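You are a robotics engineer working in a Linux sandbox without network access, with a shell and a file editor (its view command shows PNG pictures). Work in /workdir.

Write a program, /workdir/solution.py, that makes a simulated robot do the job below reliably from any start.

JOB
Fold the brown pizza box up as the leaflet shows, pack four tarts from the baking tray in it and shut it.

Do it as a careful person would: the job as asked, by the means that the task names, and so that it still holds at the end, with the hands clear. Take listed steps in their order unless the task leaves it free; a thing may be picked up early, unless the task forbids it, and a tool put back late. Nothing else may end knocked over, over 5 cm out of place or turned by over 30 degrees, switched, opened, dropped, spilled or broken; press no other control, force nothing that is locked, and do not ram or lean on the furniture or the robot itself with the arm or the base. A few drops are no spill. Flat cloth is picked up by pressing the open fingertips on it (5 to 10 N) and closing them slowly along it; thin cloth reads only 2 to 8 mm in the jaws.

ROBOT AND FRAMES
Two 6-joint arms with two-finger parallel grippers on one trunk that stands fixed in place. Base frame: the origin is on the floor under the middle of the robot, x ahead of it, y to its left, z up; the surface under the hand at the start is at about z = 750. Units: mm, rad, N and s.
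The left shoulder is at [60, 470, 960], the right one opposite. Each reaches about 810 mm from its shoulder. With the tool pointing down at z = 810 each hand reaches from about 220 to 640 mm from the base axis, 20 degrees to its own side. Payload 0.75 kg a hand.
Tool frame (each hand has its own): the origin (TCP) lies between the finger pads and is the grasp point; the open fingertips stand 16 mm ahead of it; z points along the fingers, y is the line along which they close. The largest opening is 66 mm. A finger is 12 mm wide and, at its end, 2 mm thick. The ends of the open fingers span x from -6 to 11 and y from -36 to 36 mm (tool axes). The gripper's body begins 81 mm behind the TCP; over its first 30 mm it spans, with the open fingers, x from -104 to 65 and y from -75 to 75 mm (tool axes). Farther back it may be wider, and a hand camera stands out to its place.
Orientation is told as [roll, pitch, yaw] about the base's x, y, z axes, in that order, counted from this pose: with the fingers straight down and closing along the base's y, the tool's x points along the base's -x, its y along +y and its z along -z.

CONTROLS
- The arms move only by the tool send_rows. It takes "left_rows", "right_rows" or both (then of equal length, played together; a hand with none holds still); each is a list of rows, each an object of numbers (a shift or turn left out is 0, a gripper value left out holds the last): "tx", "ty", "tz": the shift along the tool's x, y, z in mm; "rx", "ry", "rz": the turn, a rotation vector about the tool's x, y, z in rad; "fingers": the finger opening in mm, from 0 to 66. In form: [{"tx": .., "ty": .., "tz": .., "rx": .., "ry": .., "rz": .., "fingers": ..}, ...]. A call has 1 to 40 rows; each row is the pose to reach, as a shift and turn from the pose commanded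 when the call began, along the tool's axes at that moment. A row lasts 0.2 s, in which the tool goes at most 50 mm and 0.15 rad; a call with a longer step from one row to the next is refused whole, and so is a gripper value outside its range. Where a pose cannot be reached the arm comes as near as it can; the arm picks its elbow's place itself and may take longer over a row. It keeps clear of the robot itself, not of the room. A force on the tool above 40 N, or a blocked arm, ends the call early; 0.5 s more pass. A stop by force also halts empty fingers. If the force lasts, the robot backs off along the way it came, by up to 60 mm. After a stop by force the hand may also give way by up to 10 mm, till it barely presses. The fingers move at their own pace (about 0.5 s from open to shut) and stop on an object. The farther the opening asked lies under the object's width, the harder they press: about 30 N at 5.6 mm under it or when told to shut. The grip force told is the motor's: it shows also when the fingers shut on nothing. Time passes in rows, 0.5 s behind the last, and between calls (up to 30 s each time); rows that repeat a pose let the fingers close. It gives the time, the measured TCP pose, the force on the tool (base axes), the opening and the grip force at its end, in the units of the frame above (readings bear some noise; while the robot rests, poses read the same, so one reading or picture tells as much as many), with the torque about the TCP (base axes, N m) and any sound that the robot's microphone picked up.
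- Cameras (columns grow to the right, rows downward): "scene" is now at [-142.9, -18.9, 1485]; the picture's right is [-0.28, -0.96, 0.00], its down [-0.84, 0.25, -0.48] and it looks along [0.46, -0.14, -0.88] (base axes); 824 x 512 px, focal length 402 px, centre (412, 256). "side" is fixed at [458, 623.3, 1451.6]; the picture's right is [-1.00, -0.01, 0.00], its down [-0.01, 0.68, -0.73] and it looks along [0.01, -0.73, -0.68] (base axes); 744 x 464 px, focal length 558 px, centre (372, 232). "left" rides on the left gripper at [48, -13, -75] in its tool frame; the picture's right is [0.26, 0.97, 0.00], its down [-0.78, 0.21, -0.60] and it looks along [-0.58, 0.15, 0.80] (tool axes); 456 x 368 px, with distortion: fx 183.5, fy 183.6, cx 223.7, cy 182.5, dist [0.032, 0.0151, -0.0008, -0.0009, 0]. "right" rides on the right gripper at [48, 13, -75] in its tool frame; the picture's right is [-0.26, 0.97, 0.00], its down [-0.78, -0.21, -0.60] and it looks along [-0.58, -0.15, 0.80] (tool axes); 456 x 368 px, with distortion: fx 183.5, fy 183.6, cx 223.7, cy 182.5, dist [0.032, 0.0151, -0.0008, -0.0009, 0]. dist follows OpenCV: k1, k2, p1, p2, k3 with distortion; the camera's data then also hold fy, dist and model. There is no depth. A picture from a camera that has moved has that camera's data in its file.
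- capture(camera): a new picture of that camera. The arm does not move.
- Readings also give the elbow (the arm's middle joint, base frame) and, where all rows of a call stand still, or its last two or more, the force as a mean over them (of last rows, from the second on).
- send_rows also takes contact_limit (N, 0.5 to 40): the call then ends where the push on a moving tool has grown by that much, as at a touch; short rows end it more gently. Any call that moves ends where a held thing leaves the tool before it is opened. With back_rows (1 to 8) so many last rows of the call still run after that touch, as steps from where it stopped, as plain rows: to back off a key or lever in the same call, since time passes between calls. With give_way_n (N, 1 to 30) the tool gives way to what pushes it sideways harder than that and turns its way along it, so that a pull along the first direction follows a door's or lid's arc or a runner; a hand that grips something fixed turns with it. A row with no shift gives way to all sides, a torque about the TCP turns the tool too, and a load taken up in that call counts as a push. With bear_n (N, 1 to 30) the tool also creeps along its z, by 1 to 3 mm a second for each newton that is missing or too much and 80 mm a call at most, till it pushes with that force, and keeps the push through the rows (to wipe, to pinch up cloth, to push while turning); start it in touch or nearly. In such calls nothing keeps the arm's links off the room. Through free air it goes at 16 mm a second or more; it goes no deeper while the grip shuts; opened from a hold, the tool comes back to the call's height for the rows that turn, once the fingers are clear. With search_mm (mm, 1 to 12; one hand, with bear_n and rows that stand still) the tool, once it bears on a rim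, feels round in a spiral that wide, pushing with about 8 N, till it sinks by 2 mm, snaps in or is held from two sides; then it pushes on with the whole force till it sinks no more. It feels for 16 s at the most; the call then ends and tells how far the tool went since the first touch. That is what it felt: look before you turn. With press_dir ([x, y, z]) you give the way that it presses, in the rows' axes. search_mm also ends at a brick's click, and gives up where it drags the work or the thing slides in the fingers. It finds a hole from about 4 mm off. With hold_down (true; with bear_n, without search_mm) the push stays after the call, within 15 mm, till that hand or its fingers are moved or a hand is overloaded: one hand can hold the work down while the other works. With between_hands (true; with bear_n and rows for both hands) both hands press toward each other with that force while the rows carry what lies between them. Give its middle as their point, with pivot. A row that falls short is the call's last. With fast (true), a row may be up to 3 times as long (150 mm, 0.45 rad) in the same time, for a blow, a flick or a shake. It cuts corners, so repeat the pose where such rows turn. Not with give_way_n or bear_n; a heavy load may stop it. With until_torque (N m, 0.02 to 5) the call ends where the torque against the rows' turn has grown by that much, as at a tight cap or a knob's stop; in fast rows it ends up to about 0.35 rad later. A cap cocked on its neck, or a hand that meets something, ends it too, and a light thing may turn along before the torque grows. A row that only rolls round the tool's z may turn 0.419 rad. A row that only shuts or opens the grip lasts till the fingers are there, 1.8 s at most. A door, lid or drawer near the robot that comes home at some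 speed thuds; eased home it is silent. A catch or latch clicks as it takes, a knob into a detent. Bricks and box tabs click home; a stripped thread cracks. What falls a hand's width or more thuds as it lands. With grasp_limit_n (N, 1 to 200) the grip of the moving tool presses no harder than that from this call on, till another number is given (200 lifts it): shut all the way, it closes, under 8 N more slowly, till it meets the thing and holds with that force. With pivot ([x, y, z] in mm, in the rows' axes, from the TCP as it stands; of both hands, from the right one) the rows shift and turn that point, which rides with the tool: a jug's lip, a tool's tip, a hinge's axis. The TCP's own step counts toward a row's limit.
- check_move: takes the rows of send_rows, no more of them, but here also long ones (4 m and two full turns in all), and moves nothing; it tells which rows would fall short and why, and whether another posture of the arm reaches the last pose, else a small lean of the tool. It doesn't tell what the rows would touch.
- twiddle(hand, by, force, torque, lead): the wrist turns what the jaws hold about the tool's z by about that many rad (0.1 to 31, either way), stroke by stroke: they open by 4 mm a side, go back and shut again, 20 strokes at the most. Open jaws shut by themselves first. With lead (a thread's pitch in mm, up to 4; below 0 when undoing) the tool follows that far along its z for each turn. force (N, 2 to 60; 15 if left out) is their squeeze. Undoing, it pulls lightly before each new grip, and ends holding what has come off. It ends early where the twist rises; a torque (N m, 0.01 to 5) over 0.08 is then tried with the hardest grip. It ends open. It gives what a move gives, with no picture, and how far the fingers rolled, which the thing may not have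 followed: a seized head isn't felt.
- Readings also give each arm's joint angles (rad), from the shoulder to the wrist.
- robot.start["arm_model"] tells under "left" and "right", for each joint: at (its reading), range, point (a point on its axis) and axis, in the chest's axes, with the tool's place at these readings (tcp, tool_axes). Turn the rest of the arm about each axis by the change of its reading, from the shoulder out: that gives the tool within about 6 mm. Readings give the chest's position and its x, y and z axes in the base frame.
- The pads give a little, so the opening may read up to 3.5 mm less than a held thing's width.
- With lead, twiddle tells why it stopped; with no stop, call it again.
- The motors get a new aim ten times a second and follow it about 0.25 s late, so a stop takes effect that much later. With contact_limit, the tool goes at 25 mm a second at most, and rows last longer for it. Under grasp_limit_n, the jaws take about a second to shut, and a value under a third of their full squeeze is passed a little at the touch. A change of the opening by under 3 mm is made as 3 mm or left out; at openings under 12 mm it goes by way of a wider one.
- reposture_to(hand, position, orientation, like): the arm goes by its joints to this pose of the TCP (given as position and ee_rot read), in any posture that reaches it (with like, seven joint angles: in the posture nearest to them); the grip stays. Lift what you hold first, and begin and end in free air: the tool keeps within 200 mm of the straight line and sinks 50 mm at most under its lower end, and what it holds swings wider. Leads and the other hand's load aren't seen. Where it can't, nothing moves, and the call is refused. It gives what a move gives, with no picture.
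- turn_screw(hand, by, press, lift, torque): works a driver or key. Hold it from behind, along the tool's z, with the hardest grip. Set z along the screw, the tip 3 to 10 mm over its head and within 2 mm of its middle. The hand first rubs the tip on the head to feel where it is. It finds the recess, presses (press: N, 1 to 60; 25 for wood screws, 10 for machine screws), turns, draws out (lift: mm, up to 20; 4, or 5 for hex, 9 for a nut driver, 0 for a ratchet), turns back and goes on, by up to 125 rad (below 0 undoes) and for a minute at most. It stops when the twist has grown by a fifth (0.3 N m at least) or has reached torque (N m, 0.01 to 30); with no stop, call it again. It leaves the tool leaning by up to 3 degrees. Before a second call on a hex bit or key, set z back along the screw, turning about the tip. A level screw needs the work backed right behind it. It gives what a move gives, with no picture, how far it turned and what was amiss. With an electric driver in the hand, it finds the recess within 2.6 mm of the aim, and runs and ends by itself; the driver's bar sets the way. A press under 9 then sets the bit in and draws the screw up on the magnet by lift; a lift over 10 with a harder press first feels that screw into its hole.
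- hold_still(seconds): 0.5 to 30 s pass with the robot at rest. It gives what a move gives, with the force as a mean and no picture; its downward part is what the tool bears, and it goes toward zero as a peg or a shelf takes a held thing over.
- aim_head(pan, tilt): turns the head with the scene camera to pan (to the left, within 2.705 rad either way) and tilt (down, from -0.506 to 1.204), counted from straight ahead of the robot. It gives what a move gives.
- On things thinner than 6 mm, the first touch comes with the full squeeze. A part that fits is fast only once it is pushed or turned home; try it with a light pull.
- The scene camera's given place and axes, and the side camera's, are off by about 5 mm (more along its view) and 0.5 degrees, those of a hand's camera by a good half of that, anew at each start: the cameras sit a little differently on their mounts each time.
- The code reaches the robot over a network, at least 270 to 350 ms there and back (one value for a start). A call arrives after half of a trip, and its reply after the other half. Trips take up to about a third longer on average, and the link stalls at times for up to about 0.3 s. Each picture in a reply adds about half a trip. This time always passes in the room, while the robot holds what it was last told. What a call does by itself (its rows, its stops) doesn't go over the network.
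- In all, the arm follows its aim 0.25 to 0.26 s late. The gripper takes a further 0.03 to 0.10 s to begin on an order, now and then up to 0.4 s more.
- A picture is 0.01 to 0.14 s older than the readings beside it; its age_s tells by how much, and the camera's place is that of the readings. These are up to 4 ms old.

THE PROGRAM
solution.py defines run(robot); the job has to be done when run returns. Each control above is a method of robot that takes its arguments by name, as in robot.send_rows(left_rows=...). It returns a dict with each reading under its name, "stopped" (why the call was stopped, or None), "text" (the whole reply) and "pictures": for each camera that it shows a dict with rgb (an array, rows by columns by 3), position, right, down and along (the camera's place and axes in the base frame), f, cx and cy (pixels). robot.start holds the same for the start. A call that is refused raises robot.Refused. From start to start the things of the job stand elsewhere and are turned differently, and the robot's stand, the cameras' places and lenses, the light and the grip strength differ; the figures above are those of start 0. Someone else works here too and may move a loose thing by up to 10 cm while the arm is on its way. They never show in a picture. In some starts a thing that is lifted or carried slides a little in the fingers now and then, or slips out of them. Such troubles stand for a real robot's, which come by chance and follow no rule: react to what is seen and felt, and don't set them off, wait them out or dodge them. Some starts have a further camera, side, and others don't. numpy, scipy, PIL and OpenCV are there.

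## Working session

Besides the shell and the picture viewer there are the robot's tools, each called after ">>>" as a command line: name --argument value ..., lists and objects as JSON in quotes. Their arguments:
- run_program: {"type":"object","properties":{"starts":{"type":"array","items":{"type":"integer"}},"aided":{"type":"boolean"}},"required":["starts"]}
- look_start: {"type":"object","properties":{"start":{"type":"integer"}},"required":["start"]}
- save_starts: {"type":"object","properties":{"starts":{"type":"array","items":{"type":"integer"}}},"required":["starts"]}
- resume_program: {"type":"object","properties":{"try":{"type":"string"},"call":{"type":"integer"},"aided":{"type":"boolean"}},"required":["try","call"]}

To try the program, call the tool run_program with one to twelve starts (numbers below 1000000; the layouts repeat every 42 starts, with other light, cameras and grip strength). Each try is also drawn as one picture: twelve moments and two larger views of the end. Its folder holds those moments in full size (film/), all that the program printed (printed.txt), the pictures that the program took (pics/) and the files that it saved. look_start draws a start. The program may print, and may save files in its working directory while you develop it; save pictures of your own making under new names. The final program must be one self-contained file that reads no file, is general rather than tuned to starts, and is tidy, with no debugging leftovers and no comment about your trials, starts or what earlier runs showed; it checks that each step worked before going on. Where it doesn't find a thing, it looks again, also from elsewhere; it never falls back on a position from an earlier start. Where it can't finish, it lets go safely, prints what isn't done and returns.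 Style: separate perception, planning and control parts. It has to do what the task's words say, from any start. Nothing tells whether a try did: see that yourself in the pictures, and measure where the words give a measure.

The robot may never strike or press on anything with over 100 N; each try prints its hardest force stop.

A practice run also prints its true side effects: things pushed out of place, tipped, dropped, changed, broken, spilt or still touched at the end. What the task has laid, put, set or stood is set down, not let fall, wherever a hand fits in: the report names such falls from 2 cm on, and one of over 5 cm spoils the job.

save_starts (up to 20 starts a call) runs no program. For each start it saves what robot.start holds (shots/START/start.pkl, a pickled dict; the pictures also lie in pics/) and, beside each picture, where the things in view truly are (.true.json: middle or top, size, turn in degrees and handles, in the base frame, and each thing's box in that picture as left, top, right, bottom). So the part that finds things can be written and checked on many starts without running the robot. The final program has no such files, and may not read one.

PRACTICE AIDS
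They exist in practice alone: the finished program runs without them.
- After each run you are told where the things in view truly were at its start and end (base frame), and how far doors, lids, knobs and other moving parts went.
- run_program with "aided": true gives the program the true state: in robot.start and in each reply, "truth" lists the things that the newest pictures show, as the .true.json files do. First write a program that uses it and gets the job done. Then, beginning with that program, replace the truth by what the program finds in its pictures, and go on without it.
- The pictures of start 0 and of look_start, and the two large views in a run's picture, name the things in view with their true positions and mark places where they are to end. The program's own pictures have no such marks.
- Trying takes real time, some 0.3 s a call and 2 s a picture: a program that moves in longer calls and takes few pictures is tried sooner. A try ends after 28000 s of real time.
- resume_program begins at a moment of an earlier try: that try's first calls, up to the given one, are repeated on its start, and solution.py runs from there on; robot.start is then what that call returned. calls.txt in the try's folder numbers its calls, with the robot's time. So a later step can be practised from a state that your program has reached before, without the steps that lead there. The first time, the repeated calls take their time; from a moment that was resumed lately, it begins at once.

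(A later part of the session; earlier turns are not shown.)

```bash
cd /workdir; cat src/d_plan.py; cat dev/y1.py; cat dev/y2.py
```

```text
# ==========================================================================
# Planning: places and steps, in the box frame unless said otherwise
# ==========================================================================

# A tip frame, the opening, the force to push with and how far along the tool's y that force acts.
Step = namedtuple('Step', 'tip fingers push lever', defaults=(None, np.zeros(3), 0.0))
PRESS, HARDEST_PRESS, HOVER, OVER_LID = 14.0, 35.0, 70.0, 280.0

PARKS = {'left': shift(300, 420, 980) @ turn(z=-15) @ DOWN, 'right': shift(280, -580, 1030) @ turn(z=-20) @ DOWN}
LOW_VIEW = shift(-20, -120, 140) @ turn(z=90) @ DOWN
HIGH_VIEW = shift(10, -115, OVER_LID) @ turn(z=-90) @ DOWN
WALL_VIEW = shift(10, -40, 150) @ turn(z=60) @ DOWN
PACKING_VIEW = shift(-10, 0, 150) @ turn(z=60) @ DOWN
RIDGE_VIEW = shift(-70, 90, 130) @ turn(x=-25) @ DOWN
SURVEYS = {
    'right': [shift(0, -130, 140) @ turn(z=90) @ DOWN,
              shift(-130, -150, 110) @ turn(x=30) @ DOWN,
              shift(-30, -40, 140) @ turn(z=-70) @ turn(x=30) @ DOWN,
              shift(-70, -60, 90) @ turn(z=90) @ turn(x=35) @ DOWN],
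    'left': [shift(0, 150, 140) @ turn(x=-20) @ turn(z=-90) @ DOWN,
             RIDGE_VIEW,
             shift(-30, 110, 110) @ turn(x=-35) @ turn(z=-50) @ DOWN]}


def downward(force):
    return np.array([0, 0, -force])


def above(tip, rises, fingers=None):
    return [Step(shift(z=rise) @ tip, fingers) for rise in rises]


def behind(tip, distances, fingers=None):
    return [Step(tip @ shift(z=-distance), fingers) for distance in distances]


def pressing(tip, forces):
    return [Step(tip, None, downward(force)) for force in forces]


def between(start, end, count):
    """Folds on the way from one set to another."""
    return [{**start, **{name: start.get(name, 0.0) * (1 - share) + angle * share for name, angle in end.items()}}
            for share in np.linspace(0, 1, count)]


def rest_after(angle):
    """Where a crease comes to rest after it was held at this angle."""
    return 0.64 * angle - 6.5


# ---- where the box is worked on (base frame) ----

SEARCH_MIDDLE = shift(420, -240, TABLE)  # the middle of the right hand's part of the table


def first_station(box, edge):
    """The nearest place where the flat blank's near side lies on the table and within reach."""
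    x = np.clip(box[0, 3], max(edge + 160, 420), max(edge + 160, 500))
    y = np.clip(box[1, 3], -420, math.sqrt(max(450 ** 2 - (x - 60) ** 2, 140 ** 2)) - 470)
    return shift(x, y, TABLE) @ turn(z=heading(box))


def folding_station(edge, tarts):
    x = np.clip(edge + 150, 420, 465)
    return shift(x, min(-290 - 0.7 * (x - 420), min(tart[1] for tart in tarts) - 280), TABLE)


def over_lid(tip, bearing):
    """Tip frames above the standing lid, the nearest to this one first: more upright, then nearer to the shoulder."""
    raised = shift(z=max(TABLE + OVER_LID - tip[2, 3], 0)) @ tip
    upright = shift(*raised[:3, 3]) @ turn(z=heading(raised @ DOWN)) @ DOWN
    return ([blend(raised, upright, share) for share in (0, 0.3, 0.6, 1)]
            + [shift(-back * cos(bearing), -back * sin(bearing)) @ upright for back in range(25, 250, 25)])


def shared_station(edge, tarts):
    """A place that both hands reach, clear of the tarts."""
    x = np.clip(edge + 100, 365, np.clip(edge + 75, 402, 412))
    return shift(x, np.clip(min(tart[1] for tart in tarts) - 210, -213 - 0.75 * (402 - x), -205), TABLE)


# ---- the walls ----

def crease_frame(name):
    """A panel's crease in the flat blank's coordinates, with y toward the panel."""
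    panel = PANELS[name]
    return shift(*panel.crease) @ turn(z=math.degrees(math.atan2(panel.axis[1], panel.axis[0])))


DRAG_GRIP = shift(-30, -20, CARD) @ turn(z=90) @ DOWN
CARRY_GRIP = crease_frame('near side') @ shift(z=CARD / 2) @ turn(x=-5) @ shift(z=WALL - 16) @ DOWN

# What is folded by pinching: each hinge's share of the fold, its crease and length, how far in
# from the crease a fingertip may press, the angle that it should rest at and the angle to bend it to.
Flap = namedtuple('Flap', 'hinges crease length inset rest goal')
FLAPS = {
    'near side': Flap({'near side': 1}, crease_frame('near side'), WALL, 54, 83, 156),
    'far side': Flap({'far side': 1}, crease_frame('far side'), WALL, 54, 83, 156),
    'inner wall': Flap({'top': 0.08, 'inner': 0.92}, shift(0, 145.5), 46.0, 42, 84, 172),
    'front wall': Flap({'front': 1}, crease_frame('front'), 54.5, 54, 25, 76),
}
DRAGS = (5.0, 8.0, 2.0)


def folded(flap, angle):
    return {hinge: share * angle for hinge, share in flap.hinges.items()}


# The hand's yaw on each ear before it is folded, which leaves the wrist room to twist it.
EARS = {'far back ear': 90, 'near back ear': -90, 'near front ear': 90, 'far front ear': -90}
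EAR_PUSHES = (2.0, 4.0, 3.0)


def ear_grip(name, folds, tilt=0.0, radius=30.0, depth=15.0):
    """The tip frame that holds an ear by its faces from above.  A tilt presses the box's other end on the table."""
    side = PANELS[name].parent
    x, y = PANELS[side].crease[0], PANELS[name].crease[1]
    upright = shift(x, y + math.copysign(radius, y), WALL - depth) @ turn(z=EARS[name]) @ DOWN
    grip = panel_frames({**folds, side: max(folds[side], 80)})[name] @ inv(panel_frames({side: 90})[name]) @ upright
    return shift(0, y) @ turn(x=math.copysign(tilt, y)) @ shift(0, -y) @ grip


class Pinch:
    """Steps for folding a flap whose parent panel lies on the table: the inner fingertip presses on
    the parent, inset from the crease, while the outer one works the flap.  On a low flap the whole hand also
    drags inward, which relieves the inner fingertip.  The crease frame lies on the table with y toward the flap."""
    GAP, SQUEEZE, LEVEL, FIRM = 6.0, 7.0, -3.0, 23.0

    def __init__(self, flap, flipped, angle, drag=0.0):
        self.crease, self.length, self.goal, self.angle = flap.crease, flap.length, flap.goal, angle
        self.drag = drag if angle < 40 else 0.0
        self.reach = flap.length * cos(min(angle, 90)) + CARD / 2 * sin(angle)
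        self.inset = min(flap.inset, OPEN - self.reach - self.GAP)
        self.flip = turn(z=180 * flipped)
        self.sign = -1 if flipped else 1
        self.reached, self.way_back = angle, []

    def step(self, roll, width, press=PRESS, rise=0.0, drag=0.0):
        tilt = width * sin(roll) + CARD
        anchor = shift(0, -self.inset, CARD - min(tilt, 0) + 3.2 * sin(max(roll, 0)) + rise)
        tip = self.crease @ anchor @ turn(x=roll) @ shift(0, width / 2) @ DOWN @ self.flip
        push = self.crease[:3, :3] @ (0, -drag, -press)
        return Step(tip, width, push, -self.sign * width / 2 * np.clip(tilt, -1, 1))

    def above(self, height):
        return self.step(0, OPEN, 0, height).tip

    def rolls(self):
        return [self.step(roll, 50).tip for roll in range(0, 49, 4)]

    def near(self, roll):
        return [self.step(roll, OPEN, 0, rise) for rise in (40, 18, 9, 7)]

    def land(self, roll):
        return ([self.step(roll, OPEN, 0, rise) for rise in (4, 2, 0.5)]
                + [self.step(roll, OPEN, press) for press in (5, 10, PRESS)])

    def nip(self):
        return self.reach + self.inset - self.SQUEEZE

    def anchor(self, tip, width):
        """Takes over where the fingers, at this tip frame and opening, have nipped the flap's edge."""
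        inner = apply(inv(self.crease) @ tip, (0, -self.sign * width / 2, 0))[1]
        self.inset = max(width - self.reach + 0.095 * self.length * sin(self.angle), 4)
        self.crease = self.crease @ shift(y=inner + self.inset)

    def stuck(self, roll):
        """The opening and the flap's angle at this roll, if the nipped edge sticks on the outer finger."""
        depth = self.length * sin(self.angle)
        rise = min(depth + self.inset * sin(roll), self.length)
        width = math.sqrt(self.length ** 2 - rise ** 2) + self.inset * cos(roll) - 0.095 * depth
        return width, roll + math.degrees(math.asin(rise / self.length))

    def lift(self, start, end):
        """Rolls the hand about the firmly pressed inner tip, with the grip left as it is."""
        self.reached, self.way_back = self.stuck(end)[1], np.linspace((end, self.stuck(end)[0]), (20, OPEN), 5)
        return [self.step(roll, self.stuck(roll)[0], self.FIRM, drag=self.drag)._replace(fingers=None)
                for roll in np.linspace(start, end, int((end - start) / 2) + 2)[1:]]

    def fold(self, roll):
        """The nipped edge sticks on the outer finger while the hand rolls about the inner tip.  Once the
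        flap is steep enough to slide on the finger, the outer tip sweeps it round the crease."""
        stuck, goal, sweeps = self.stuck, self.goal, self.goal > 115
        end = next((now for now in np.arange(roll + 2, 46) if stuck(now)[1] > (now + 55 if sweeps else goal)), 46)
        rolls = np.linspace(roll + 2, end, int((end - roll) / 4.5) + 2)
        steps = [self.step(now, stuck(now)[0], drag=self.drag) for now in rolls]
        if self.angle < 40:
            steps = [step._replace(fingers=max(stuck(end)[0] - self.SQUEEZE, 0)) for step in steps]
        last, self.reached = (end, stuck(end)[0]), stuck(end)[1]
        if end == 46 or not sweeps:
            self.way_back = np.linspace(last, (min(end, 20), OPEN), 6)
            return steps
        radius = min(0.6 * self.length, 0.62 * self.inset)

        def on_arc(at):
            x, z = self.inset + radius * cos(at) + CARD / 2 * sin(at), radius * sin(at) - CARD * cos(at)
            return math.degrees(math.atan2(z, x)), math.hypot(x, z)

        path = list(np.linspace(last, on_arc(115), int((46 - end) / 2.5) + 5)[1:])
        path += [on_arc(at) for at in np.linspace(115, goal, 9)[1:]]
        self.reached, self.way_back = goal, [on_arc(at) for at in np.linspace(goal, 100, 6)]
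        return steps + [self.step(*place) for place in path]

    def release(self, opening):
        """The hand eases off and rolls back before it lifts, as a steeply rolled tip may have dug into the card."""
        steps = [self.step(*self.way_back[0], PRESS / 2)._replace(fingers=None)] * 2
        for roll, width in self.way_back[1:]:
            opening = min(width, opening + 6)
            steps.append(self.step(roll, opening, PRESS / 2))
        steps += [self.step(roll, opening, 0, rise)._replace(fingers=None) for rise in (2, 8, 15)]
        for share in np.linspace(0, 1, 5)[1:]:
            steps.append(self.step(roll * (1 - 0.4 * share), opening + (OPEN - opening) * share, 0, 16 + 8 * share))
        return steps + [self.step(0.45 * roll, OPEN, 0, 45), self.step(0.3 * roll, OPEN, 0, 70)]


class RollOver:
    """The left hand's steps for rolling the inner wall over the ears while the box is held down.  The hand leans
    outward: its lower fingertip pushes the front wall upright, then the upper one presses the inner wall round."""
    UPRIGHT, OUTER, INNER, TORQUE, PLACE = 88.0, 35.0, 30.0, 130.0, -58.0
    HOOKED = {'front': UPRIGHT, 'top': 52, 'inner': 88}

    def __init__(self, folds):
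        self.folds = folds

    def hand(self, lower_tip, width, lean, back=0.0):
        return shift(*lower_tip) @ turn(x=-lean) @ shift(self.PLACE, -width / 2, back) @ DOWN

    def wall_push(self, angle, torque=0.0, gap=0.0, back=0.0):
        wall = panel_frames({'front': angle})['front']
        lean = np.interp(angle, (40, self.UPRIGHT), (45, 32))
        tip = self.hand(apply(wall, (0, 91.5 + self.OUTER, 0)) + (0, gap, 0), OPEN, lean, back)
        return Step(tip, OPEN, wall[:3, 2] * torque / self.OUTER, OPEN / 2)

    def approach(self):
        return [self.wall_push(self.folds['front'], 0, 22, back) for back in (75, 40, 15, 0, 0)]

    def raise_wall(self):
        start = self.folds['front']
        return [self.wall_push(start, 0, 10)] + [self.wall_push(angle, min(3.5 * (angle - start), self.TORQUE))
                                                 for angle in np.linspace(start, self.UPRIGHT, 12)]

    def wall_turn(self, share, clear=0.0):
        folds = between({**self.folds, 'front': self.UPRIGHT}, self.HOOKED, 101)[round(100 * share)]
        upper = apply(panel_frames(folds)['inner'], (0, 146.4 + self.INNER, 0))
        lean, span = 32, 94 - upper[1]
        lower = upper + (0, span, -span * sin(lean) / cos(lean))
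        push = np.array([0, np.interp(share, (0, 0.6), (-4, -1)), np.interp(share, (0, 0.4, 1), (0, -7, -11))])
        width = span / cos(lean) + clear
        return Step(self.hand(lower, width, lean), width, push, -width / 2 * min(3 * share, 1))

    def reach_over(self):
        return [self.wall_turn(0, clear) for clear in (20, 15, 10, 5)]

    def turn_over(self, start, end):
        return [self.wall_turn(share) for share in np.linspace(start, end, 7)]

    @staticmethod
    def release(tip):
        way = ((30, 0), (36, 10), (42, 30), (55, 60), (OPEN, 90))
        return [Step(tip @ shift(z=-back), width) for width, back in way]


PIN = shift(0, -45, CARD) @ turn(x=15) @ turn(z=90) @ DOWN
WALL_LOCKED = {'front': 90, 'top': 84, 'inner': 96, 'near side': 89, 'far side': 89,
               'near front ear': 90, 'far front ear': 90}
WALL_HOOKED = WALL_LOCKED | {'top': 24, 'inner': 127}
WALL_SPRUNG = {'front': 53, 'top': 33, 'inner': 83}


def on_ridge(box, edge, farthest):
    """The left hand's tip frame on the front wall's ridge, over the table so that the box does not tip."""
    return shift(np.clip(edge + 15 - box[0, 3], -55, farthest), 75, 49) @ turn(x=-40) @ DOWN


def astride(width, height, gap=0.0):
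    """The right hand astride the front wall, with the outer fingertip this gap outside it."""
    return Step(shift(56, 93 + gap - width / 2, height) @ turn(y=13) @ DOWN, width)


# ---- the lid ----

FRONT_GRIP = shift(45, 88.5, 18) @ DOWN
SIDE_GRIP = shift(-86.5, 33, 30) @ turn(x=-45) @ turn(z=-90) @ DOWN
LID_BENT, LID_STANDING, LID_LAID_BACK = {'back': 52, 'lid': 74}, {'back': 46, 'lid': 40}, {'back': 42, 'lid': 25}

# Twists of a panel on the lid, best first: where along its crease the hand holds it,
# the hand's lean along that crease and the angle to bend it to.
Twist = namedtuple('Twist', 'name place lean goal')
TWISTS = {'far wing': [Twist('far wing', -281, 57, 154), Twist('far wing', -279, 74, 120)],
          'near wing': [Twist('near wing', -283, -62, 154)],
          'flap': [Twist('flap', 0, 0, 100)]}
LEAST_REST = {'far wing': 80, 'near wing': 80, 'flap': 40}


def tipping(angles):
    """Steps that tip the box backward by its front wall, so that the back wall bends against the table."""
    hinge = shift(0, -91.5, CARD / 2)
    return [Step(hinge @ turn(x=angle) @ inv(hinge) @ FRONT_GRIP, None, downward(min(5, angle / 5)))
            for angle in angles]


def tab_grip(how, flipped, folds, radius=27.0):
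    """The tip frame that holds a wing or the flap by its faces, this far from its crease."""
    crease = panel_frames(folds)['lid'] @ shift(0, how.place) @ crease_frame(how.name) @ shift(z=CARD / 2)
    return (crease @ turn(x=folds.get(how.name, 0.0) - 90) @ shift(z=radius) @ turn(y=how.lean)
            @ DOWN @ turn(z=180 * flipped))


def twisting(how, flipped, folds):
    """Tip frames that bend a wing or the flap, and those that bring it back to where it rests."""
    bent = {how.name: how.goal} | (LID_LAID_BACK if how.name == 'flap' else {})
    rested = between(folds, bent, 11)[1] | {how.name: rest_after(how.goal)}
    return [[tab_grip(how, flipped, each) for each in way]
            for way in (between(folds, bent, 24), between(folds | bent, rested, 10))]


# ---- shutting ----

SHUT = {'back': 89, 'lid': 93, 'flap': 87}
HALF_SHUT = {'back': 90, 'lid': 68}
LID_SPRUNG = [{'back': 46, 'lid': 40}, {'back': 60, 'lid': 55}, {'back': 80, 'lid': 70}]
SHUTTING_X = -20.0
FRONT_VIEW = shift(-25, 150, 105) @ turn(y=-12) @ turn(x=-18) @ turn(z=-90) @ DOWN


def on_lid(flipped, back, lid, lean, gap, along=55.0, width=OPEN, forward=0.0, down=0.0):
    """A step with one fingertip on the lid, this far along it from its crease, and the other behind the back wall."""
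    spot = apply(panel_frames({'back': back, 'lid': lid})['lid'], (SHUTTING_X, -139.5 - along, 0))
    tip = shift(*spot) @ shift(0, -gap) @ turn(x=lean) @ shift(0, -width / 2 - 1) @ turn(z=180 * flipped) @ DOWN
    return Step(tip, width, np.array([0, forward, -down]))


def lowering(flipped, folds):
    """Steps that push the back wall upright, which keeps the wings off the ears,
    and then bring the lid down till its flap hangs before the front wall."""
    back, lid = folds['back'], min(folds['lid'], 44)
    way = np.array([(back, lid, 52, 25, 20, 26, 0, 0), (back, lid, 52, 0, 20, 26, 0, 0),
                    (70, lid + 6, 54, -2, 18, 28, 2.5, 0), (90, lid + 9, 54, -3, 18, 30, 4.5, 0.5),
                    (90, 58, 45, -3, 38, 50, 4.5, 2), (90, 68, 37, -3, 55, OPEN, 3, 3)])
    return [on_lid(flipped, *(a + share * (b - a))) for a, b in zip(way, way[1:]) for share in np.linspace(0, 1, 6)[1:]]


def lid_press(flipped, angle, force):
    return [on_lid(flipped, 90, angle, 37 - (angle - 68) * 0.85, -3, forward=1.5, down=force)] * 3


def box_stop(y, z):
    """The left hand's shut fingertips before the front wall, with the hand leaning away from the lid."""
    return Step(shift(SHUTTING_X, y + 2, z) @ turn(x=-38) @ DOWN, 0.0)


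def fence(y, z, push=0.0):
    """The narrow side of the left hand's shut fingers as a nearly upright fence that begins at this place."""
    tip = shift(SHUTTING_X, y, z) @ turn(y=-18) @ turn(x=-24) @ shift(y=5) @ turn(z=-90) @ DOWN
    return Step(tip, 0.0, np.array([0, -push, 0]))


def guiding(folds):
    """Steps that lead before the hanging flap's edge, and those that push it in over the front wall."""
    z = max(apply(panel_frames(folds)['flap'], (0, -350, 0))[2] - 8, WALL + 22)
    way = [(104, z, 0), (97, z - 3, 1), (91, z - 7, 2), (91, z - 7, 2), (84, z - 11, 2.5), (79, z - 14, 3),
           (76, z - 16, 3), (76, z - 16, 3), (76, 63, 3), (76, 58, 3), (76, 58, 3)]
    return [fence(y, z) for y in (135, 120, 114, 114)], [fence(*place) for place in way]


# ---- the tarts ----

TARTS = 4
TART_PLACES = [(-31, -25), (31, -25), (31, 36), (-31, 36)]
TART_IN_BOX = CARD + TART_HEIGHT
TART_CARRIED, TART_OVER_WALL = TART_HEIGHT + 32, TART_HEIGHT + 60


def tart_grip(middle, yaw, lean=0.0):
    """The tip frame that holds a tart by its rim, given the middle of its top."""
    return shift(*middle) @ turn(z=yaw) @ turn(y=-lean) @ DOWN @ shift(z=14)


def in_box(box, tart):
    return np.abs(apply(inv(box), tart)[:2]).max() < 80


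def beside_box(box, tart):
    x, y, _ = apply(inv(box), tart)
    return y > 105 or (y > -60 and abs(x) > 105)


def clear_yaw(box, tart, yaw):
    """The hand's yaw for a tart: close to the box, its fingers must shut along the wall."""
    x, y, _ = np.abs(apply(inv(box), tart))
    return yaw if max(x, y) > 145 else heading(box) + math.copysign(90, yaw) * (y > x)


def free_place(packed):
    """The next place in the box, given the places of the tarts that are in it."""
    def gap(place):
        return min([np.linalg.norm(tart[:2] - place) for tart in packed], default=np.inf)

    spare = [(x, y) for y in range(-35, 46, 5) for x in range(-45, 46, 5)]
    return next((place for place in TART_PLACES if gap(place) > 2 * TART_RADIUS + 2), None) or max(spare, key=gap)


def handover_places(box, edge, tray_places, tarts):
    """Where a tart can be put down for the other hand (base frame): free places on the tray, then on the table."""
    table = [np.array([x, y, TABLE + TART_HEIGHT]) for x in np.arange(edge + 35, 560, 10) for y in range(-110, 140, 10)]
    table = [place for place in table if all(np.linalg.norm(place - other) > 100 for other in tray_places)]
    table.sort(key=lambda place: np.linalg.norm(place[:2] - (380, -20)))
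    return [place for place in tray_places + table
            if apply(inv(box), place)[1] > 148 and all(np.linalg.norm(place - tart) > 70 for tart in tarts)]


def straight(a, b, fingers=None, pace=18.0):
    change = untwist(inv(a) @ b)
    count = int(max(np.linalg.norm(change[:3]) / pace, np.linalg.norm(change[3:]) / 6)) + 1
    return [Step(blend(a, b, share), fingers) for share in np.arange(1, count + 1) / count]
VARIANTS = [(0, 0, 4), (2.5, 2.5, 2), (5, 5, 2), (1.5, 4, 4)]
def twist_ear(bench, name, push, goal=150.0):
    k = (int(bench.robot.start['left_position'][0] * 10) + list(EARS).index(name)) % 4
    t0, t1, push = VARIANTS[k]
    def grip(angle, on=0):
        return ear_grip(name, {**bench.folds, name: angle}, on * np.interp(angle, (start, start + 15, goal), (0, t0, t1)))
    arm, start, rest = bench.right, bench.angle(name), rest_after(goal)
    bench.move(arm, arm.box @ shift(z=45) @ grip(start), 44.0)
    bench.expect({name: angle} for angle in (start, 45, rest))
    h0 = heading(bench.robot.true_box())
    arm.work(above(grip(start), (20, 5, 0, 0)) + [Step(grip(start), 0.0)], grasp_limit_n=20)
    slips = []
    for part in np.array_split(np.linspace(start, goal, 20)[1:], 3):
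        arm.work([Step(grip(angle, 1), None, downward(push)) for angle in part])
        bench.robot.capture(camera='scene'); slips.append(heading(bench.robot.true_box()) - h0)
    tf = bench.robot.true_folds(); z = [t['centre'][2] for t in bench.robot.truth if t['name'] == 'brown pizza box']
    print('EAR', short(name), 'v%d' % k, 'from %.0f' % start, 'slips', f0(slips), 'ear', '%.0f' % tf.get(name, -99), 'side', '%.0f' % tf.get(PANELS[name].parent, -99), 'z', f1(z), 'F', f0(arm.reading('force')), 'w%.1f' % arm.reading('width'))
    arm.wait(4)
    held, before = arm.reading('width') > 1, bench.box
    arm.work([Step(grip(angle)) for angle in np.linspace(goal, rest, 8)[1:]] + [Step(grip(rest), 24.0)] * 2
             + above(grip(rest), (10,)) + above(grip(rest), (30, 55), OPEN))
    if held:
        bench.expect([{name: angle} for angle in ((start, rest - 3) if start < 40 else (rest - 3,))], 2)
    bench.overview()
    slip = abs(heading(inv(before) @ bench.box))
    if slip > 8 and bench.angle(name) > start + 10:
        bench.expect([{name: max(rest_after(goal - slip) - 3, start)}], 2)
        bench.overview(2)
#            lean, t0, t1, force, push, regrips, fork
VARIANTS = [(7, 1.5, 5, 20, 2, (), None), (5, 1.5, 8, 7, 1, (), None), (5, 1, 5, 20, 2, (50, 100), None), (5, 1, 8, 20, 0, (), 5.0)]
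def ear_pose(name, side_angle, angle, tilt, radius=30.0, depth=15.0):
    side = PANELS[name].parent
    x, y = PANELS[side].crease[0], PANELS[name].crease[1]
    upright = shift(x, y + math.copysign(radius, y), WALL - depth) @ turn(z=EARS[name]) @ DOWN
    grip = panel_frames({side: side_angle, name: angle})[name] @ inv(panel_frames({side: 90})[name]) @ upright
    return shift(*grip[:3, 3]) @ turn(x=math.copysign(tilt, y)) @ pose(grip[:3, :3], (0, 0, 0))
def twist_ear(bench, name, push, goal=150.0):
    V = (int(bench.robot.start['left_position'][0] * 10) + list(EARS).index(name)) % 4
    lean, t0, t1, force, push, regrips, fork = VARIANTS[V]
    side = PANELS[name].parent; s0 = bench.angle(side)
    def grip(angle, on=0):
        return ear_pose(name, s0 - lean, angle, on * np.interp(angle, (start, start + 15, goal), (0, t0, t1)))
    arm, start, rest = bench.right, bench.angle(name), rest_after(goal)
    top = goal + (10 if fork else 0)
    bench.move(arm, arm.box @ shift(z=45) @ grip(start), 44.0)
    bench.expect({name: angle} for angle in (start, 45, rest))
    h0 = heading(bench.robot.true_box()); ts = bench.robot.true_folds().get(side, -99)
    arm.work(above(grip(start), (20, 5, 0, 0)) + [Step(grip(start), fork or 0.0)] * 2, grasp_limit_n=force)
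    log = []
    def note():
        bench.robot.capture(camera='scene'); tf = bench.robot.true_folds()
        log.append('%.0f/%.0f/%.0f' % (heading(bench.robot.true_box()) - h0, tf.get(name, -99), tf.get(side, -99)))
    note(); last = start
    for stop in [s for s in (50, 100, 125) if s > start + 15] + [top]:
        arm.work([Step(grip(angle, 1), None, downward(push)) for angle in np.linspace(last, stop, int((stop - last) / 7.5) + 2)[1:]])
        if stop in regrips:
            arm.grip([12.0, 0.0])
        note(); last = stop
    arm.wait(4); note()
    held, before = arm.reading('width') > 1, bench.box
    arm.work([Step(grip(top, 1), 12.0)] + [Step(grip(angle, 1)) for angle in np.linspace(top, rest, 8)[1:]] + [Step(grip(rest), 24.0)] * 2
             + above(grip(rest), (10,)) + above(grip(rest), (30, 55), OPEN))
    note()
    print('EAR', short(name), 'v%d' % V, 'from %.0f side %.0f(%.0f)' % (start, s0, ts), ' '.join(log))
    if held:
        bench.expect([{name: angle} for angle in ((start, rest - 3) if start < 40 else (rest - 3,))], 2)
    bench.overview()
    slip = abs(heading(inv(before) @ bench.box))
    if slip > 8 and bench.angle(name) > start + 10:
        bench.expect([{name: max(rest_after(goal - slip) - 3, start)}], 2)
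        bench.overview(2)
```

```bash
cd /workdir; sed -n 328,478p src/f_job.py; cat src/e_arm.py
```

```text
    arm, start, rest = bench.right, bench.angle(name), rest_after(goal)
    bench.move(arm, arm.box @ shift(z=45) @ grip(start), 44.0)
    bench.expect({name: angle} for angle in (start, 45, rest))
    arm.work(above(grip(start), (20, 5, 0, 0)) + [Step(grip(start), 0.0)], grasp_limit_n=20)
    arm.work([Step(grip(angle), None, downward(push)) for angle in np.linspace(start, goal, 20)[1:]])
    bench.tell('twisted'); bench.peek()  #D
    arm.wait(4)
    held, before = arm.reading('width') > 1, bench.box
    arm.work([Step(grip(angle)) for angle in np.linspace(goal, rest, 8)[1:]] + [Step(grip(rest), 24.0)] * 2
             + above(grip(rest), (10,)) + above(grip(rest), (30, 55), OPEN))
    if held:
        bench.expect([{name: angle} for angle in ((start, rest - 3) if start < 40 else (rest - 3,))], 2)
    bench.overview()
    slip = abs(heading(inv(before) @ bench.box))
    if slip > 8 and bench.angle(name) > start + 10:
        bench.expect([{name: max(rest_after(goal - slip) - 3, start)}], 2)
        bench.overview(2)


def pin_down(arm):
    """Pins the box's floor to the table with shut fingertips."""
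    arm.travel(arm.box @ shift(z=80) @ PIN, 0.0)
    arm.work(above(PIN, (40, 18, 9, 7)))
    arm.true_up()
    arm.work(above(PIN, (4, 1)) + pressing(PIN, (5, 10, PRESS)))
    settle_press(arm, *pressing(PIN, [PRESS]))


def turn_over(bench):
    """While the right hand pins the box, the left raises the front wall and hooks the inner wall down."""
    left, right = bench.left, bench.right
    bench.hover(left, RollOver(bench.folds).approach()[0].tip, 0)
    bench.hover(right, shift(0, -45, 100) @ turn(z=90) @ DOWN)
    pin_down(right)
    bench.look(left)
    plan = RollOver(bench.folds)
    bench.expect([{}, WALL_SPRUNG], 6)
    left.work(plan.approach())
    left.true_up()
    left.work(plan.raise_wall())
    left.hold_to(plan.raise_wall()[-1])
    bench.tell('raised', arm=left); bench.peek('front top inner ffe nfe')  #D
    left.work(plan.reach_over())
    for shares in ((0, 0.5), (0.5, 1)):
        left.work(plan.turn_over(*shares))
        bench.tell('turning', arm=left)  #D
        left.hold_to(plan.wall_turn(shares[1]), 3)
        bench.tell('turned', arm=left); bench.peek('front top inner ffe nfe', 'left')  #D
    left.grip([plan.wall_turn(1).fingers - 7] * 2)
    bench.tell('hooked', arm=left); bench.peek('front top inner ffe nfe', 'left')  #D
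    right.work(pressing(PIN, (9, 4)) + above(PIN, (2, 10, 40, 80)))


def squeeze_wall(bench):
    """The right hand takes over from the left and holds the inner wall lightly against the front wall."""
    left, right = bench.left, bench.right
    right.travel(right.box @ WALL_VIEW, OPEN)
    bench.expect([WALL_HOOKED], 3)
    bench.look(right)
    bench.expect([WALL_SPRUNG], 6)
    right.travel(right.box @ astride(56, 95, 23).tip, 56.0)
    right.work([astride(56, height, 23) for height in (80, 68, 68)])
    right.true_up()
    right.work([astride(56, height, 23) for height in (55, 45, 36, 29, 25, 25)]
               + [astride(33 + gap, 25, gap) for gap in (16, 9, 3)], grasp_limit_n=18)
    bench.tell('astride'); bench.peek('front top inner ffe nfe')  #D
    right.work([astride(width, 25, gap) for width, gap in ((30, 1), (25, 0), (20, 0), (15, 0), (11, 0))]
               + [astride(10, 25)._replace(fingers=0.0)] * 2)
    bench.tell('squeezed'); bench.peek('front top inner ffe nfe')  #D
    left.follow(RollOver.release(left.tip(left.aim)))
    right.grip([14.0] * 2)
    right.grip([0.0] * 3, grasp_limit_n=8)
    bench.tell('pinched'); bench.peek('front top inner ffe nfe')  #D
    if right.reading('width') > 17:
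        raise Failure('the inner wall does not lie against the front wall')


def press_ridge(arm, ridge, force, rounds, done):
    """Presses ever harder, up to what the arm allows, and afresh after a stop.  Returns the push last asked for."""
    for _ in range(rounds):
        try:
            arm.work(pressing(ridge, [force] * 4))
        except Failure:
            arm.settle()
            force /= 2
            continue
        print(arm.robot.n, 'ridge %d' % force, f0(arm.reading('force')))  #D
        if done():
            break
        force += np.clip(0.5 * (HARDEST_PRESS - arm.load()[0]), -4, 5)
    return force


def over_ridge(arm, ridge):
    arm.travel(arm.box @ shift(z=35) @ ridge, 0.0)
    arm.work(above(ridge, (20, 12, 10, 10)))
    arm.true_up()
    arm.work(above(ridge, (5, 2)))


def press_home(arm, ridge, force):
    """Raises the push on the ridge from this force to the hardest, keeps it up a while and leaves."""
    press_ridge(arm, ridge, force, 10, lambda: -6 < arm.load()[0] - HARDEST_PRESS < 2)
    arm.wait(12)
    arm.work(pressing(ridge, (10, 0)) + above(ridge, (10, 30, 60, 90)))


def lock_wall(bench):
    """The left hand presses on the wall's ridge till the tabs click into their slots, and then till they are home."""
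    left, right = bench.left, bench.right
    bench.expect([WALL_LOCKED | {'top': 58, 'inner': 122}], 2)
    bench.look(left)
    bench.expect([WALL_SPRUNG, WALL_LOCKED], 3)
    ridge = on_ridge(bench.box, bench.edge, -45)
    over_ridge(left, ridge)
    right.work(pressing(astride(10, 25).tip, (4, 8, 11, 11)))
    left.clicked = False
    force = press_ridge(left, ridge, 6.0, 16, lambda: left.clicked)
    bench.tell('right'); bench.peek('front top inner')  #D
    right.work([astride(24, 25)] * 3)
    press_home(left, ridge, force)
    bench.peek('front top inner')  #D
    right.work([astride(40, height, 15) for height in (35, 55, 80, 105)])


# ==========================================================================
# Control: folding the lid
# ==========================================================================

def tip_back(bench, force):
    """Creases the back wall by tipping the box onto it.  A firm grip would work the front wall's tabs loose."""
    arm = bench.right
    bench.hover(arm, shift(z=70) @ FRONT_GRIP)
    arm.work(above(FRONT_GRIP, (48, 25, 8, 0, 0), 40.0) + [Step(FRONT_GRIP, 0.0)] * 2, grasp_limit_n=force)
    bench.expect({'back': angle, 'lid': -4} for angle in (0, 25, 35, 45))
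    arm.work(tipping(np.linspace(0, 96, 19)))
    bench.tell('tipped'); bench.peek('back lid front top inner')  #D
    arm.wait(4)
    arm.work(tipping(np.linspace(96, 0, 19)) + tipping([0]) + [Step(FRONT_GRIP, 40.0)] * 2
             + above(FRONT_GRIP, (30, 70), OPEN))
    bench.overview()


def reseat_wall(bench):
    """Presses the front wall's tabs home again, as tipping the box draws them up a little."""
    bench.overview(6)
    bench.hover(bench.left, RIDGE_VIEW, 10)
    ridge = on_ridge(bench.box, bench.edge + 10, -10)
    over_ridge(bench.left, ridge)
    press_home(bench.left, ridge, 6.0)
    bench.peek('front top inner')  #D


# ==========================================================================
# Control: one arm
# ==========================================================================

class Failure(Exception):
    """A step that could not be done."""


class Cramped(Failure):
    """The arm cannot follow its rows from the posture that it is in."""


class Arm:
    """Moves the fingertips to true poses, with the joints' lag and give allowed for."""
    STIFFNESS = np.array([80.0, 270, 230, 55, 80, 10])
    ROW_SHIFT, ROW_TURN = 42.0, 7.5

    def __init__(self, robot, name):
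        self.robot, self.name, self.reply = robot, name, robot.start
        self.chain = Chain(robot.start['arm_model'][name], np.array(robot.start['chest position']))
        stated = inv(self.read_pose()) @ View(robot.start['pictures'][name]).frame
        self.stated_mount = stated
        self.calibration = Calibration(self.chain, stated)
        self.way = np.zeros(6)
        self.aim = self.joints()
        self.trim = np.zeros(6)
        self.sent, self.in_step, self.other = None, False, None
        self.box, self.clicked = None, False
        self.taken_at = None

    def reading(self, key):
        return self.reply[f'{self.name}_{key}']

    def read_pose(self):
        rotation = Rotation.from_euler('xyz', self.reading('ee_rot')).as_matrix()
        return pose(rotation @ DOWN[:3, :3], self.reading('position'))

    def joints(self):
        return self.chain.solve(self.read_pose(), np.array(self.reading('joint angles'))[Chain.USED])[0]

    def tip(self, joints=None):
        return self.calibration.tool(self.joints() if joints is None else joints) @ TIP

    def camera(self):
        return self.calibration.tool(self.joints()) @ self.calibration.mount

    def bearing(self, point):
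        return math.degrees(math.atan2(*(point - self.chain.shoulder)[1::-1]))

    def distance(self, point):
        return np.linalg.norm((point - self.chain.shoulder)[:2])

    def picture(self):
        view = View(self.robot.capture(camera=self.name)['pictures'][self.name])
        if self.calibration.mount is self.stated_mount and self.reading('width') > OPEN - 1:
            mount = find_mount(view, self.stated_mount)
            self.calibration.mount = self.stated_mount if mount is None else mount
        view.mask_fingers(self.calibration.mount, self.reading('width'))
        return view

    def solve(self, tip, near):
        return self.calibration.joints(tip @ inv(TIP), near)

    def posture(self, tip):
        """The elbow-up joints for a tip frame, with the wrist's roll nearest to its middle; None if out of reach."""
        bearing = math.radians(self.bearing(tip[:3, 3]))
        roll = (bearing - math.radians(heading(tip @ DOWN)) + math.pi) % (2 * math.pi) - math.pi
        side = np.sign(self.chain.axes[0, 2])
        joints, miss = self.solve(tip, np.array([side * bearing, 0.5, 1.5, 0, 1.2, side * roll]))
        low, high = self.chain.limits.T
        within = (joints > low + 0.05).all() and (joints < high - 0.05).all()
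        return joints if miss < 0.5 and within and 0.4 < joints[2] < 2.7 else None

    def room(self, tips):
        """The least distance, in rad, from a joint's end or from the straight wrist along these tip frames."""
        joints, least = self.posture(tips[0]), np.inf
        if joints is None:
            return -np.inf
        for tip in tips:
            joints, miss = self.solve(tip, joints)
            low, high = self.chain.limits.T
            least = min(least, *(joints - low), *(high - joints), joints[2] - 0.3, joints[4] - 0.15, 1 - miss)
        return least

    def lag(self, joints, give):
        """How far the command must lead the joints for their weight and their friction, which grows with the load."""
        tool = self.chain.frame(joints)
        lever = self.distance(tool[:3, 3] - 150 * tool[:3, 2])
        sag = np.array([0, 0.041 * lever, 5.5, 0.5, 1, 0])
        friction = np.array([3, 3.5, 2.5, 4.5, 4, 5]) + np.array([0, 0.48, 0.5, 0, 0, 0]) * np.abs(sag - 1000 * give)
        return (self.way * friction - sag) / 1000

    def tip_jacobian(self, joints, lever=0.0):
        tool, jacobian = self.chain.forward(joints)
        return jacobian[:3] + np.cross(jacobian[3:].T, tool[:3, :3] @ (TIP[:3, 3] + (0, lever, 0))).T

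    def give(self, joints, force, lever=0.0):
        """How far the joints give when the fingertips push with this force."""
        return self.tip_jacobian(joints, lever).T @ force / 1000 / self.STIFFNESS

    def command(self, joints, step):
        """The pose to send so that the joints come to these angles and the tips press as asked."""
        self.way = np.clip(self.way + (joints - self.aim) / 0.002, -1, 1)
        self.aim = joints
        give = self.give(joints, step.push, step.lever)
        return self.chain.frame(joints + self.trim + self.lag(joints, give) + give)

    def settle(self):
        """In free air, gives the arm an absolute command, from which rows can be counted."""
        self.command_absolutely(self.command(self.joints(), Step(None)))

    def unwind(self, tip):
        """In free air, goes to a tip frame by the joints, out of whatever posture the arm is in."""
        joints = self.posture(tip)
        self.command_absolutely(self.command(joints, Step(None)), like=np.insert(joints, 2, 0).tolist())

    def command_absolutely(self, target, **options):
        """Beside the other hand this may be refused; then rows lead there from the command that the pose suggests."""
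        angles = Rotation.from_matrix((target @ DOWN)[:3, :3]).as_euler('xyz')
        try:
            self.reply = self.robot.reposture_to(hand=self.name, position=target[:3, 3].tolist(),
                                                 orientation=angles.tolist(), **options)
            self.in_step = not self.reply['stopped']
            self.sent = target if self.in_step else self.read_pose()
        except self.robot.Refused:
            joints = self.joints()
            give = self.give(joints, -np.array(self.reading('force')))
            self.sent, self.in_step = self.chain.frame(joints + self.lag(joints, give) + give), False
            print('   REFUSED', self.name, f0((target - self.sent)[:3, 3]))  #D
            self.send([(target, None)], {})

    def true_up(self):
        """In free air, adds to the next commands what the joints fell short by."""
        short = np.clip(self.aim - self.joints(), -0.015, 0.015)
        self.way = np.clip(self.way + short / 0.002 * (self.way * short > 0), -1, 1)
        self.trim = self.trim + short

    def hold_to(self, step, slack=2.0):
        """Repeats a step, each time with what the joints fell short by, till the tips are there."""
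        for _ in range(4):
            if np.linalg.norm((self.tip() - self.box @ step.tip)[:3, 3]) < slack:
                break
            self.true_up()
            self.work([step] * 2)

    def correct_push(self, force, slack):
        """In contact, adds to the next commands what the push lacks of this force; False if that is within slack."""
        lacking = force + np.array(self.reading('force'))
        if np.linalg.norm(lacking) < slack:
            return False
        self.trim = self.trim + self.give(self.aim, 0.8 * lacking)
        return True

    def load(self):
        """The upward force on the fingertips, and where it acts along the tool's y."""
        axes, force = self.tip()[:3, :3], np.array(self.reading('force'))
        torque = np.array(self.reading('ft_torque')) * 1000 - np.cross(axes @ TIP[:3, 3], force)
        return force[2], -torque @ axes[:, 0] / max(force[2], 3)

    def follow(self, steps, **options):
        """Runs the steps; where the grip merely lost what it pinched, it goes on with the rest."""
        rows = []
        for step in steps:
            joints, miss = self.solve(step.tip, self.aim)
            if miss > 2:
                raise Failure(f'a pose is out of the {self.name} arm\'s reach')
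            target = self.command(joints, step)
            rows += [(target, step.fingers)]
        while rows:
            rows = self.send(rows, options)

    def work(self, steps, **options):
        """Runs steps that are given in the frame of the box, as this arm's camera last saw it."""
        self.follow([step._replace(tip=self.box @ step.tip, push=self.box[:3, :3] @ step.push) for step in steps],
                    **options)

    def send(self, rows, options):
        """Sends the first rows in one call and returns those that are still to do."""
        spread, last = [], self.sent
        for target, fingers in rows:
            change = untwist(inv(last) @ target)
            count = math.ceil(max(np.linalg.norm(change[:3]) / 48, np.linalg.norm(change[3:]) / 8.4, 1e-6))
            spread += [(blend(last, target, (i + 1) / count), fingers) for i in range(count)]
            last = target
        now = spread[:40]
        message = []
        for target, fingers in now:
            change = untwist(inv(self.sent) @ target)
            row = dict(zip(('tx', 'ty', 'tz', 'rx', 'ry', 'rz'), [*change[:3], *np.radians(change[3:])]))
            message.append({**row, **({} if fingers is None else {'fingers': np.clip(fingers, 0, OPEN)})})
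        message = [{key: float(value) for key, value in row.items()} for row in message]
        if 'bear_n' in options:
            way = unit(self.tip_jacobian(self.aim) @ self.give(self.aim, downward(1.0)))
            options = options | {'press_dir': (way @ self.sent[:3, :3]).tolist(), 'bear_n': -options['bear_n'] * way[2]}
            self.in_step = False
        self.reply = self.robot.send_rows(**{self.name + '_rows': message}, **options)
        self.clicked = self.clicked or 'click' in self.reply['text']
        reason = self.reply['stopped'] or ('out of reach' in self.reply['text'] and 'short of its goal')
        if not reason:
            self.sent = now[-1][0]
            return spread[40:]
        print('   STOP', self.robot.n, reason[:70], self.reading('force'))  #D
        self.heed_stop()
        lost = 'left the tool' in reason
        if not lost or self.taken_at is not None:
            self.aim, self.taken_at = self.joints(), None if lost else self.taken_at
            raise (Failure if self.reply['stopped'] else Cramped)(f'the {self.name} arm was {reason}')
        done = int(reason.split('row')[1].split()[0])
        if 'bear_n' not in options:
            self.command_absolutely(now[done - 1][0])
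        return spread[min(done, len(spread) - 1):]

    def heed_stop(self):
        """A stop leaves both arms commanded to where they are; the other one is sent back to its command."""
        self.sent, self.in_step = self.read_pose(), False
        if self.other.sent is not None:
            self.other.reply = self.reply
            self.other.command_absolutely(self.other.sent)

    def route(self, tip, fingers=None):
        """Steps along the straight line to a tip frame, turning the way that the wrist allows."""
        goal = self.posture(tip)
        if goal is None:
            raise Failure(f'a pose is out of the {self.name} arm\'s reach')
        begin, start = self.aim, self.tip(self.aim)
        turns = [self.tip(begin + share * (goal - begin)) for share in np.linspace(0, 1, 9)]
        angle = sum(np.linalg.norm(untwist(inv(a) @ b)[3:]) for a, b in zip(turns, turns[1:]))
        count = math.ceil(max(np.linalg.norm(tip[:3, 3] - start[:3, 3]) / self.ROW_SHIFT, angle / self.ROW_TURN, 1))
        steps, (low, high) = [], self.chain.limits.T
        for share in np.arange(1, count + 1) / count:
            joints = begin + share * (goal - begin)
            frame = pose(self.tip(joints)[:3, :3], start[:3, 3] + share * (tip[:3, 3] - start[:3, 3]))
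            steps.append(Step(self.tip(np.clip(self.solve(frame, joints)[0], low + 0.05, high - 0.05)), fingers))
        return steps + steps[-1:]

    def travel(self, tip, fingers=None):
        self.trim = np.zeros(6)
        for _ in range(3):
            if not self.in_step:
                self.settle()
            self.follow(self.route(tip, fingers))
            off = untwist(inv(tip) @ self.tip())
            if np.linalg.norm(off[:3]) < 20 and np.linalg.norm(off[3:]) < 5:
                return
            print('   ASTRAY', self.name, f0(off))  #D
            self.in_step = False
        raise Failure(f'the {self.name} arm does not get to its place')

    def grip(self, widths, **options):
        rows = [(self.sent, width) for width in widths]
        while rows:
            rows = self.send(rows, options)

    def wait(self, seconds):
        self.reply = self.robot.hold_still(seconds=seconds)
        if self.reply['stopped']:
            print('   STOP wait', self.reply['stopped'][:70])  #D
            self.heed_stop()
```

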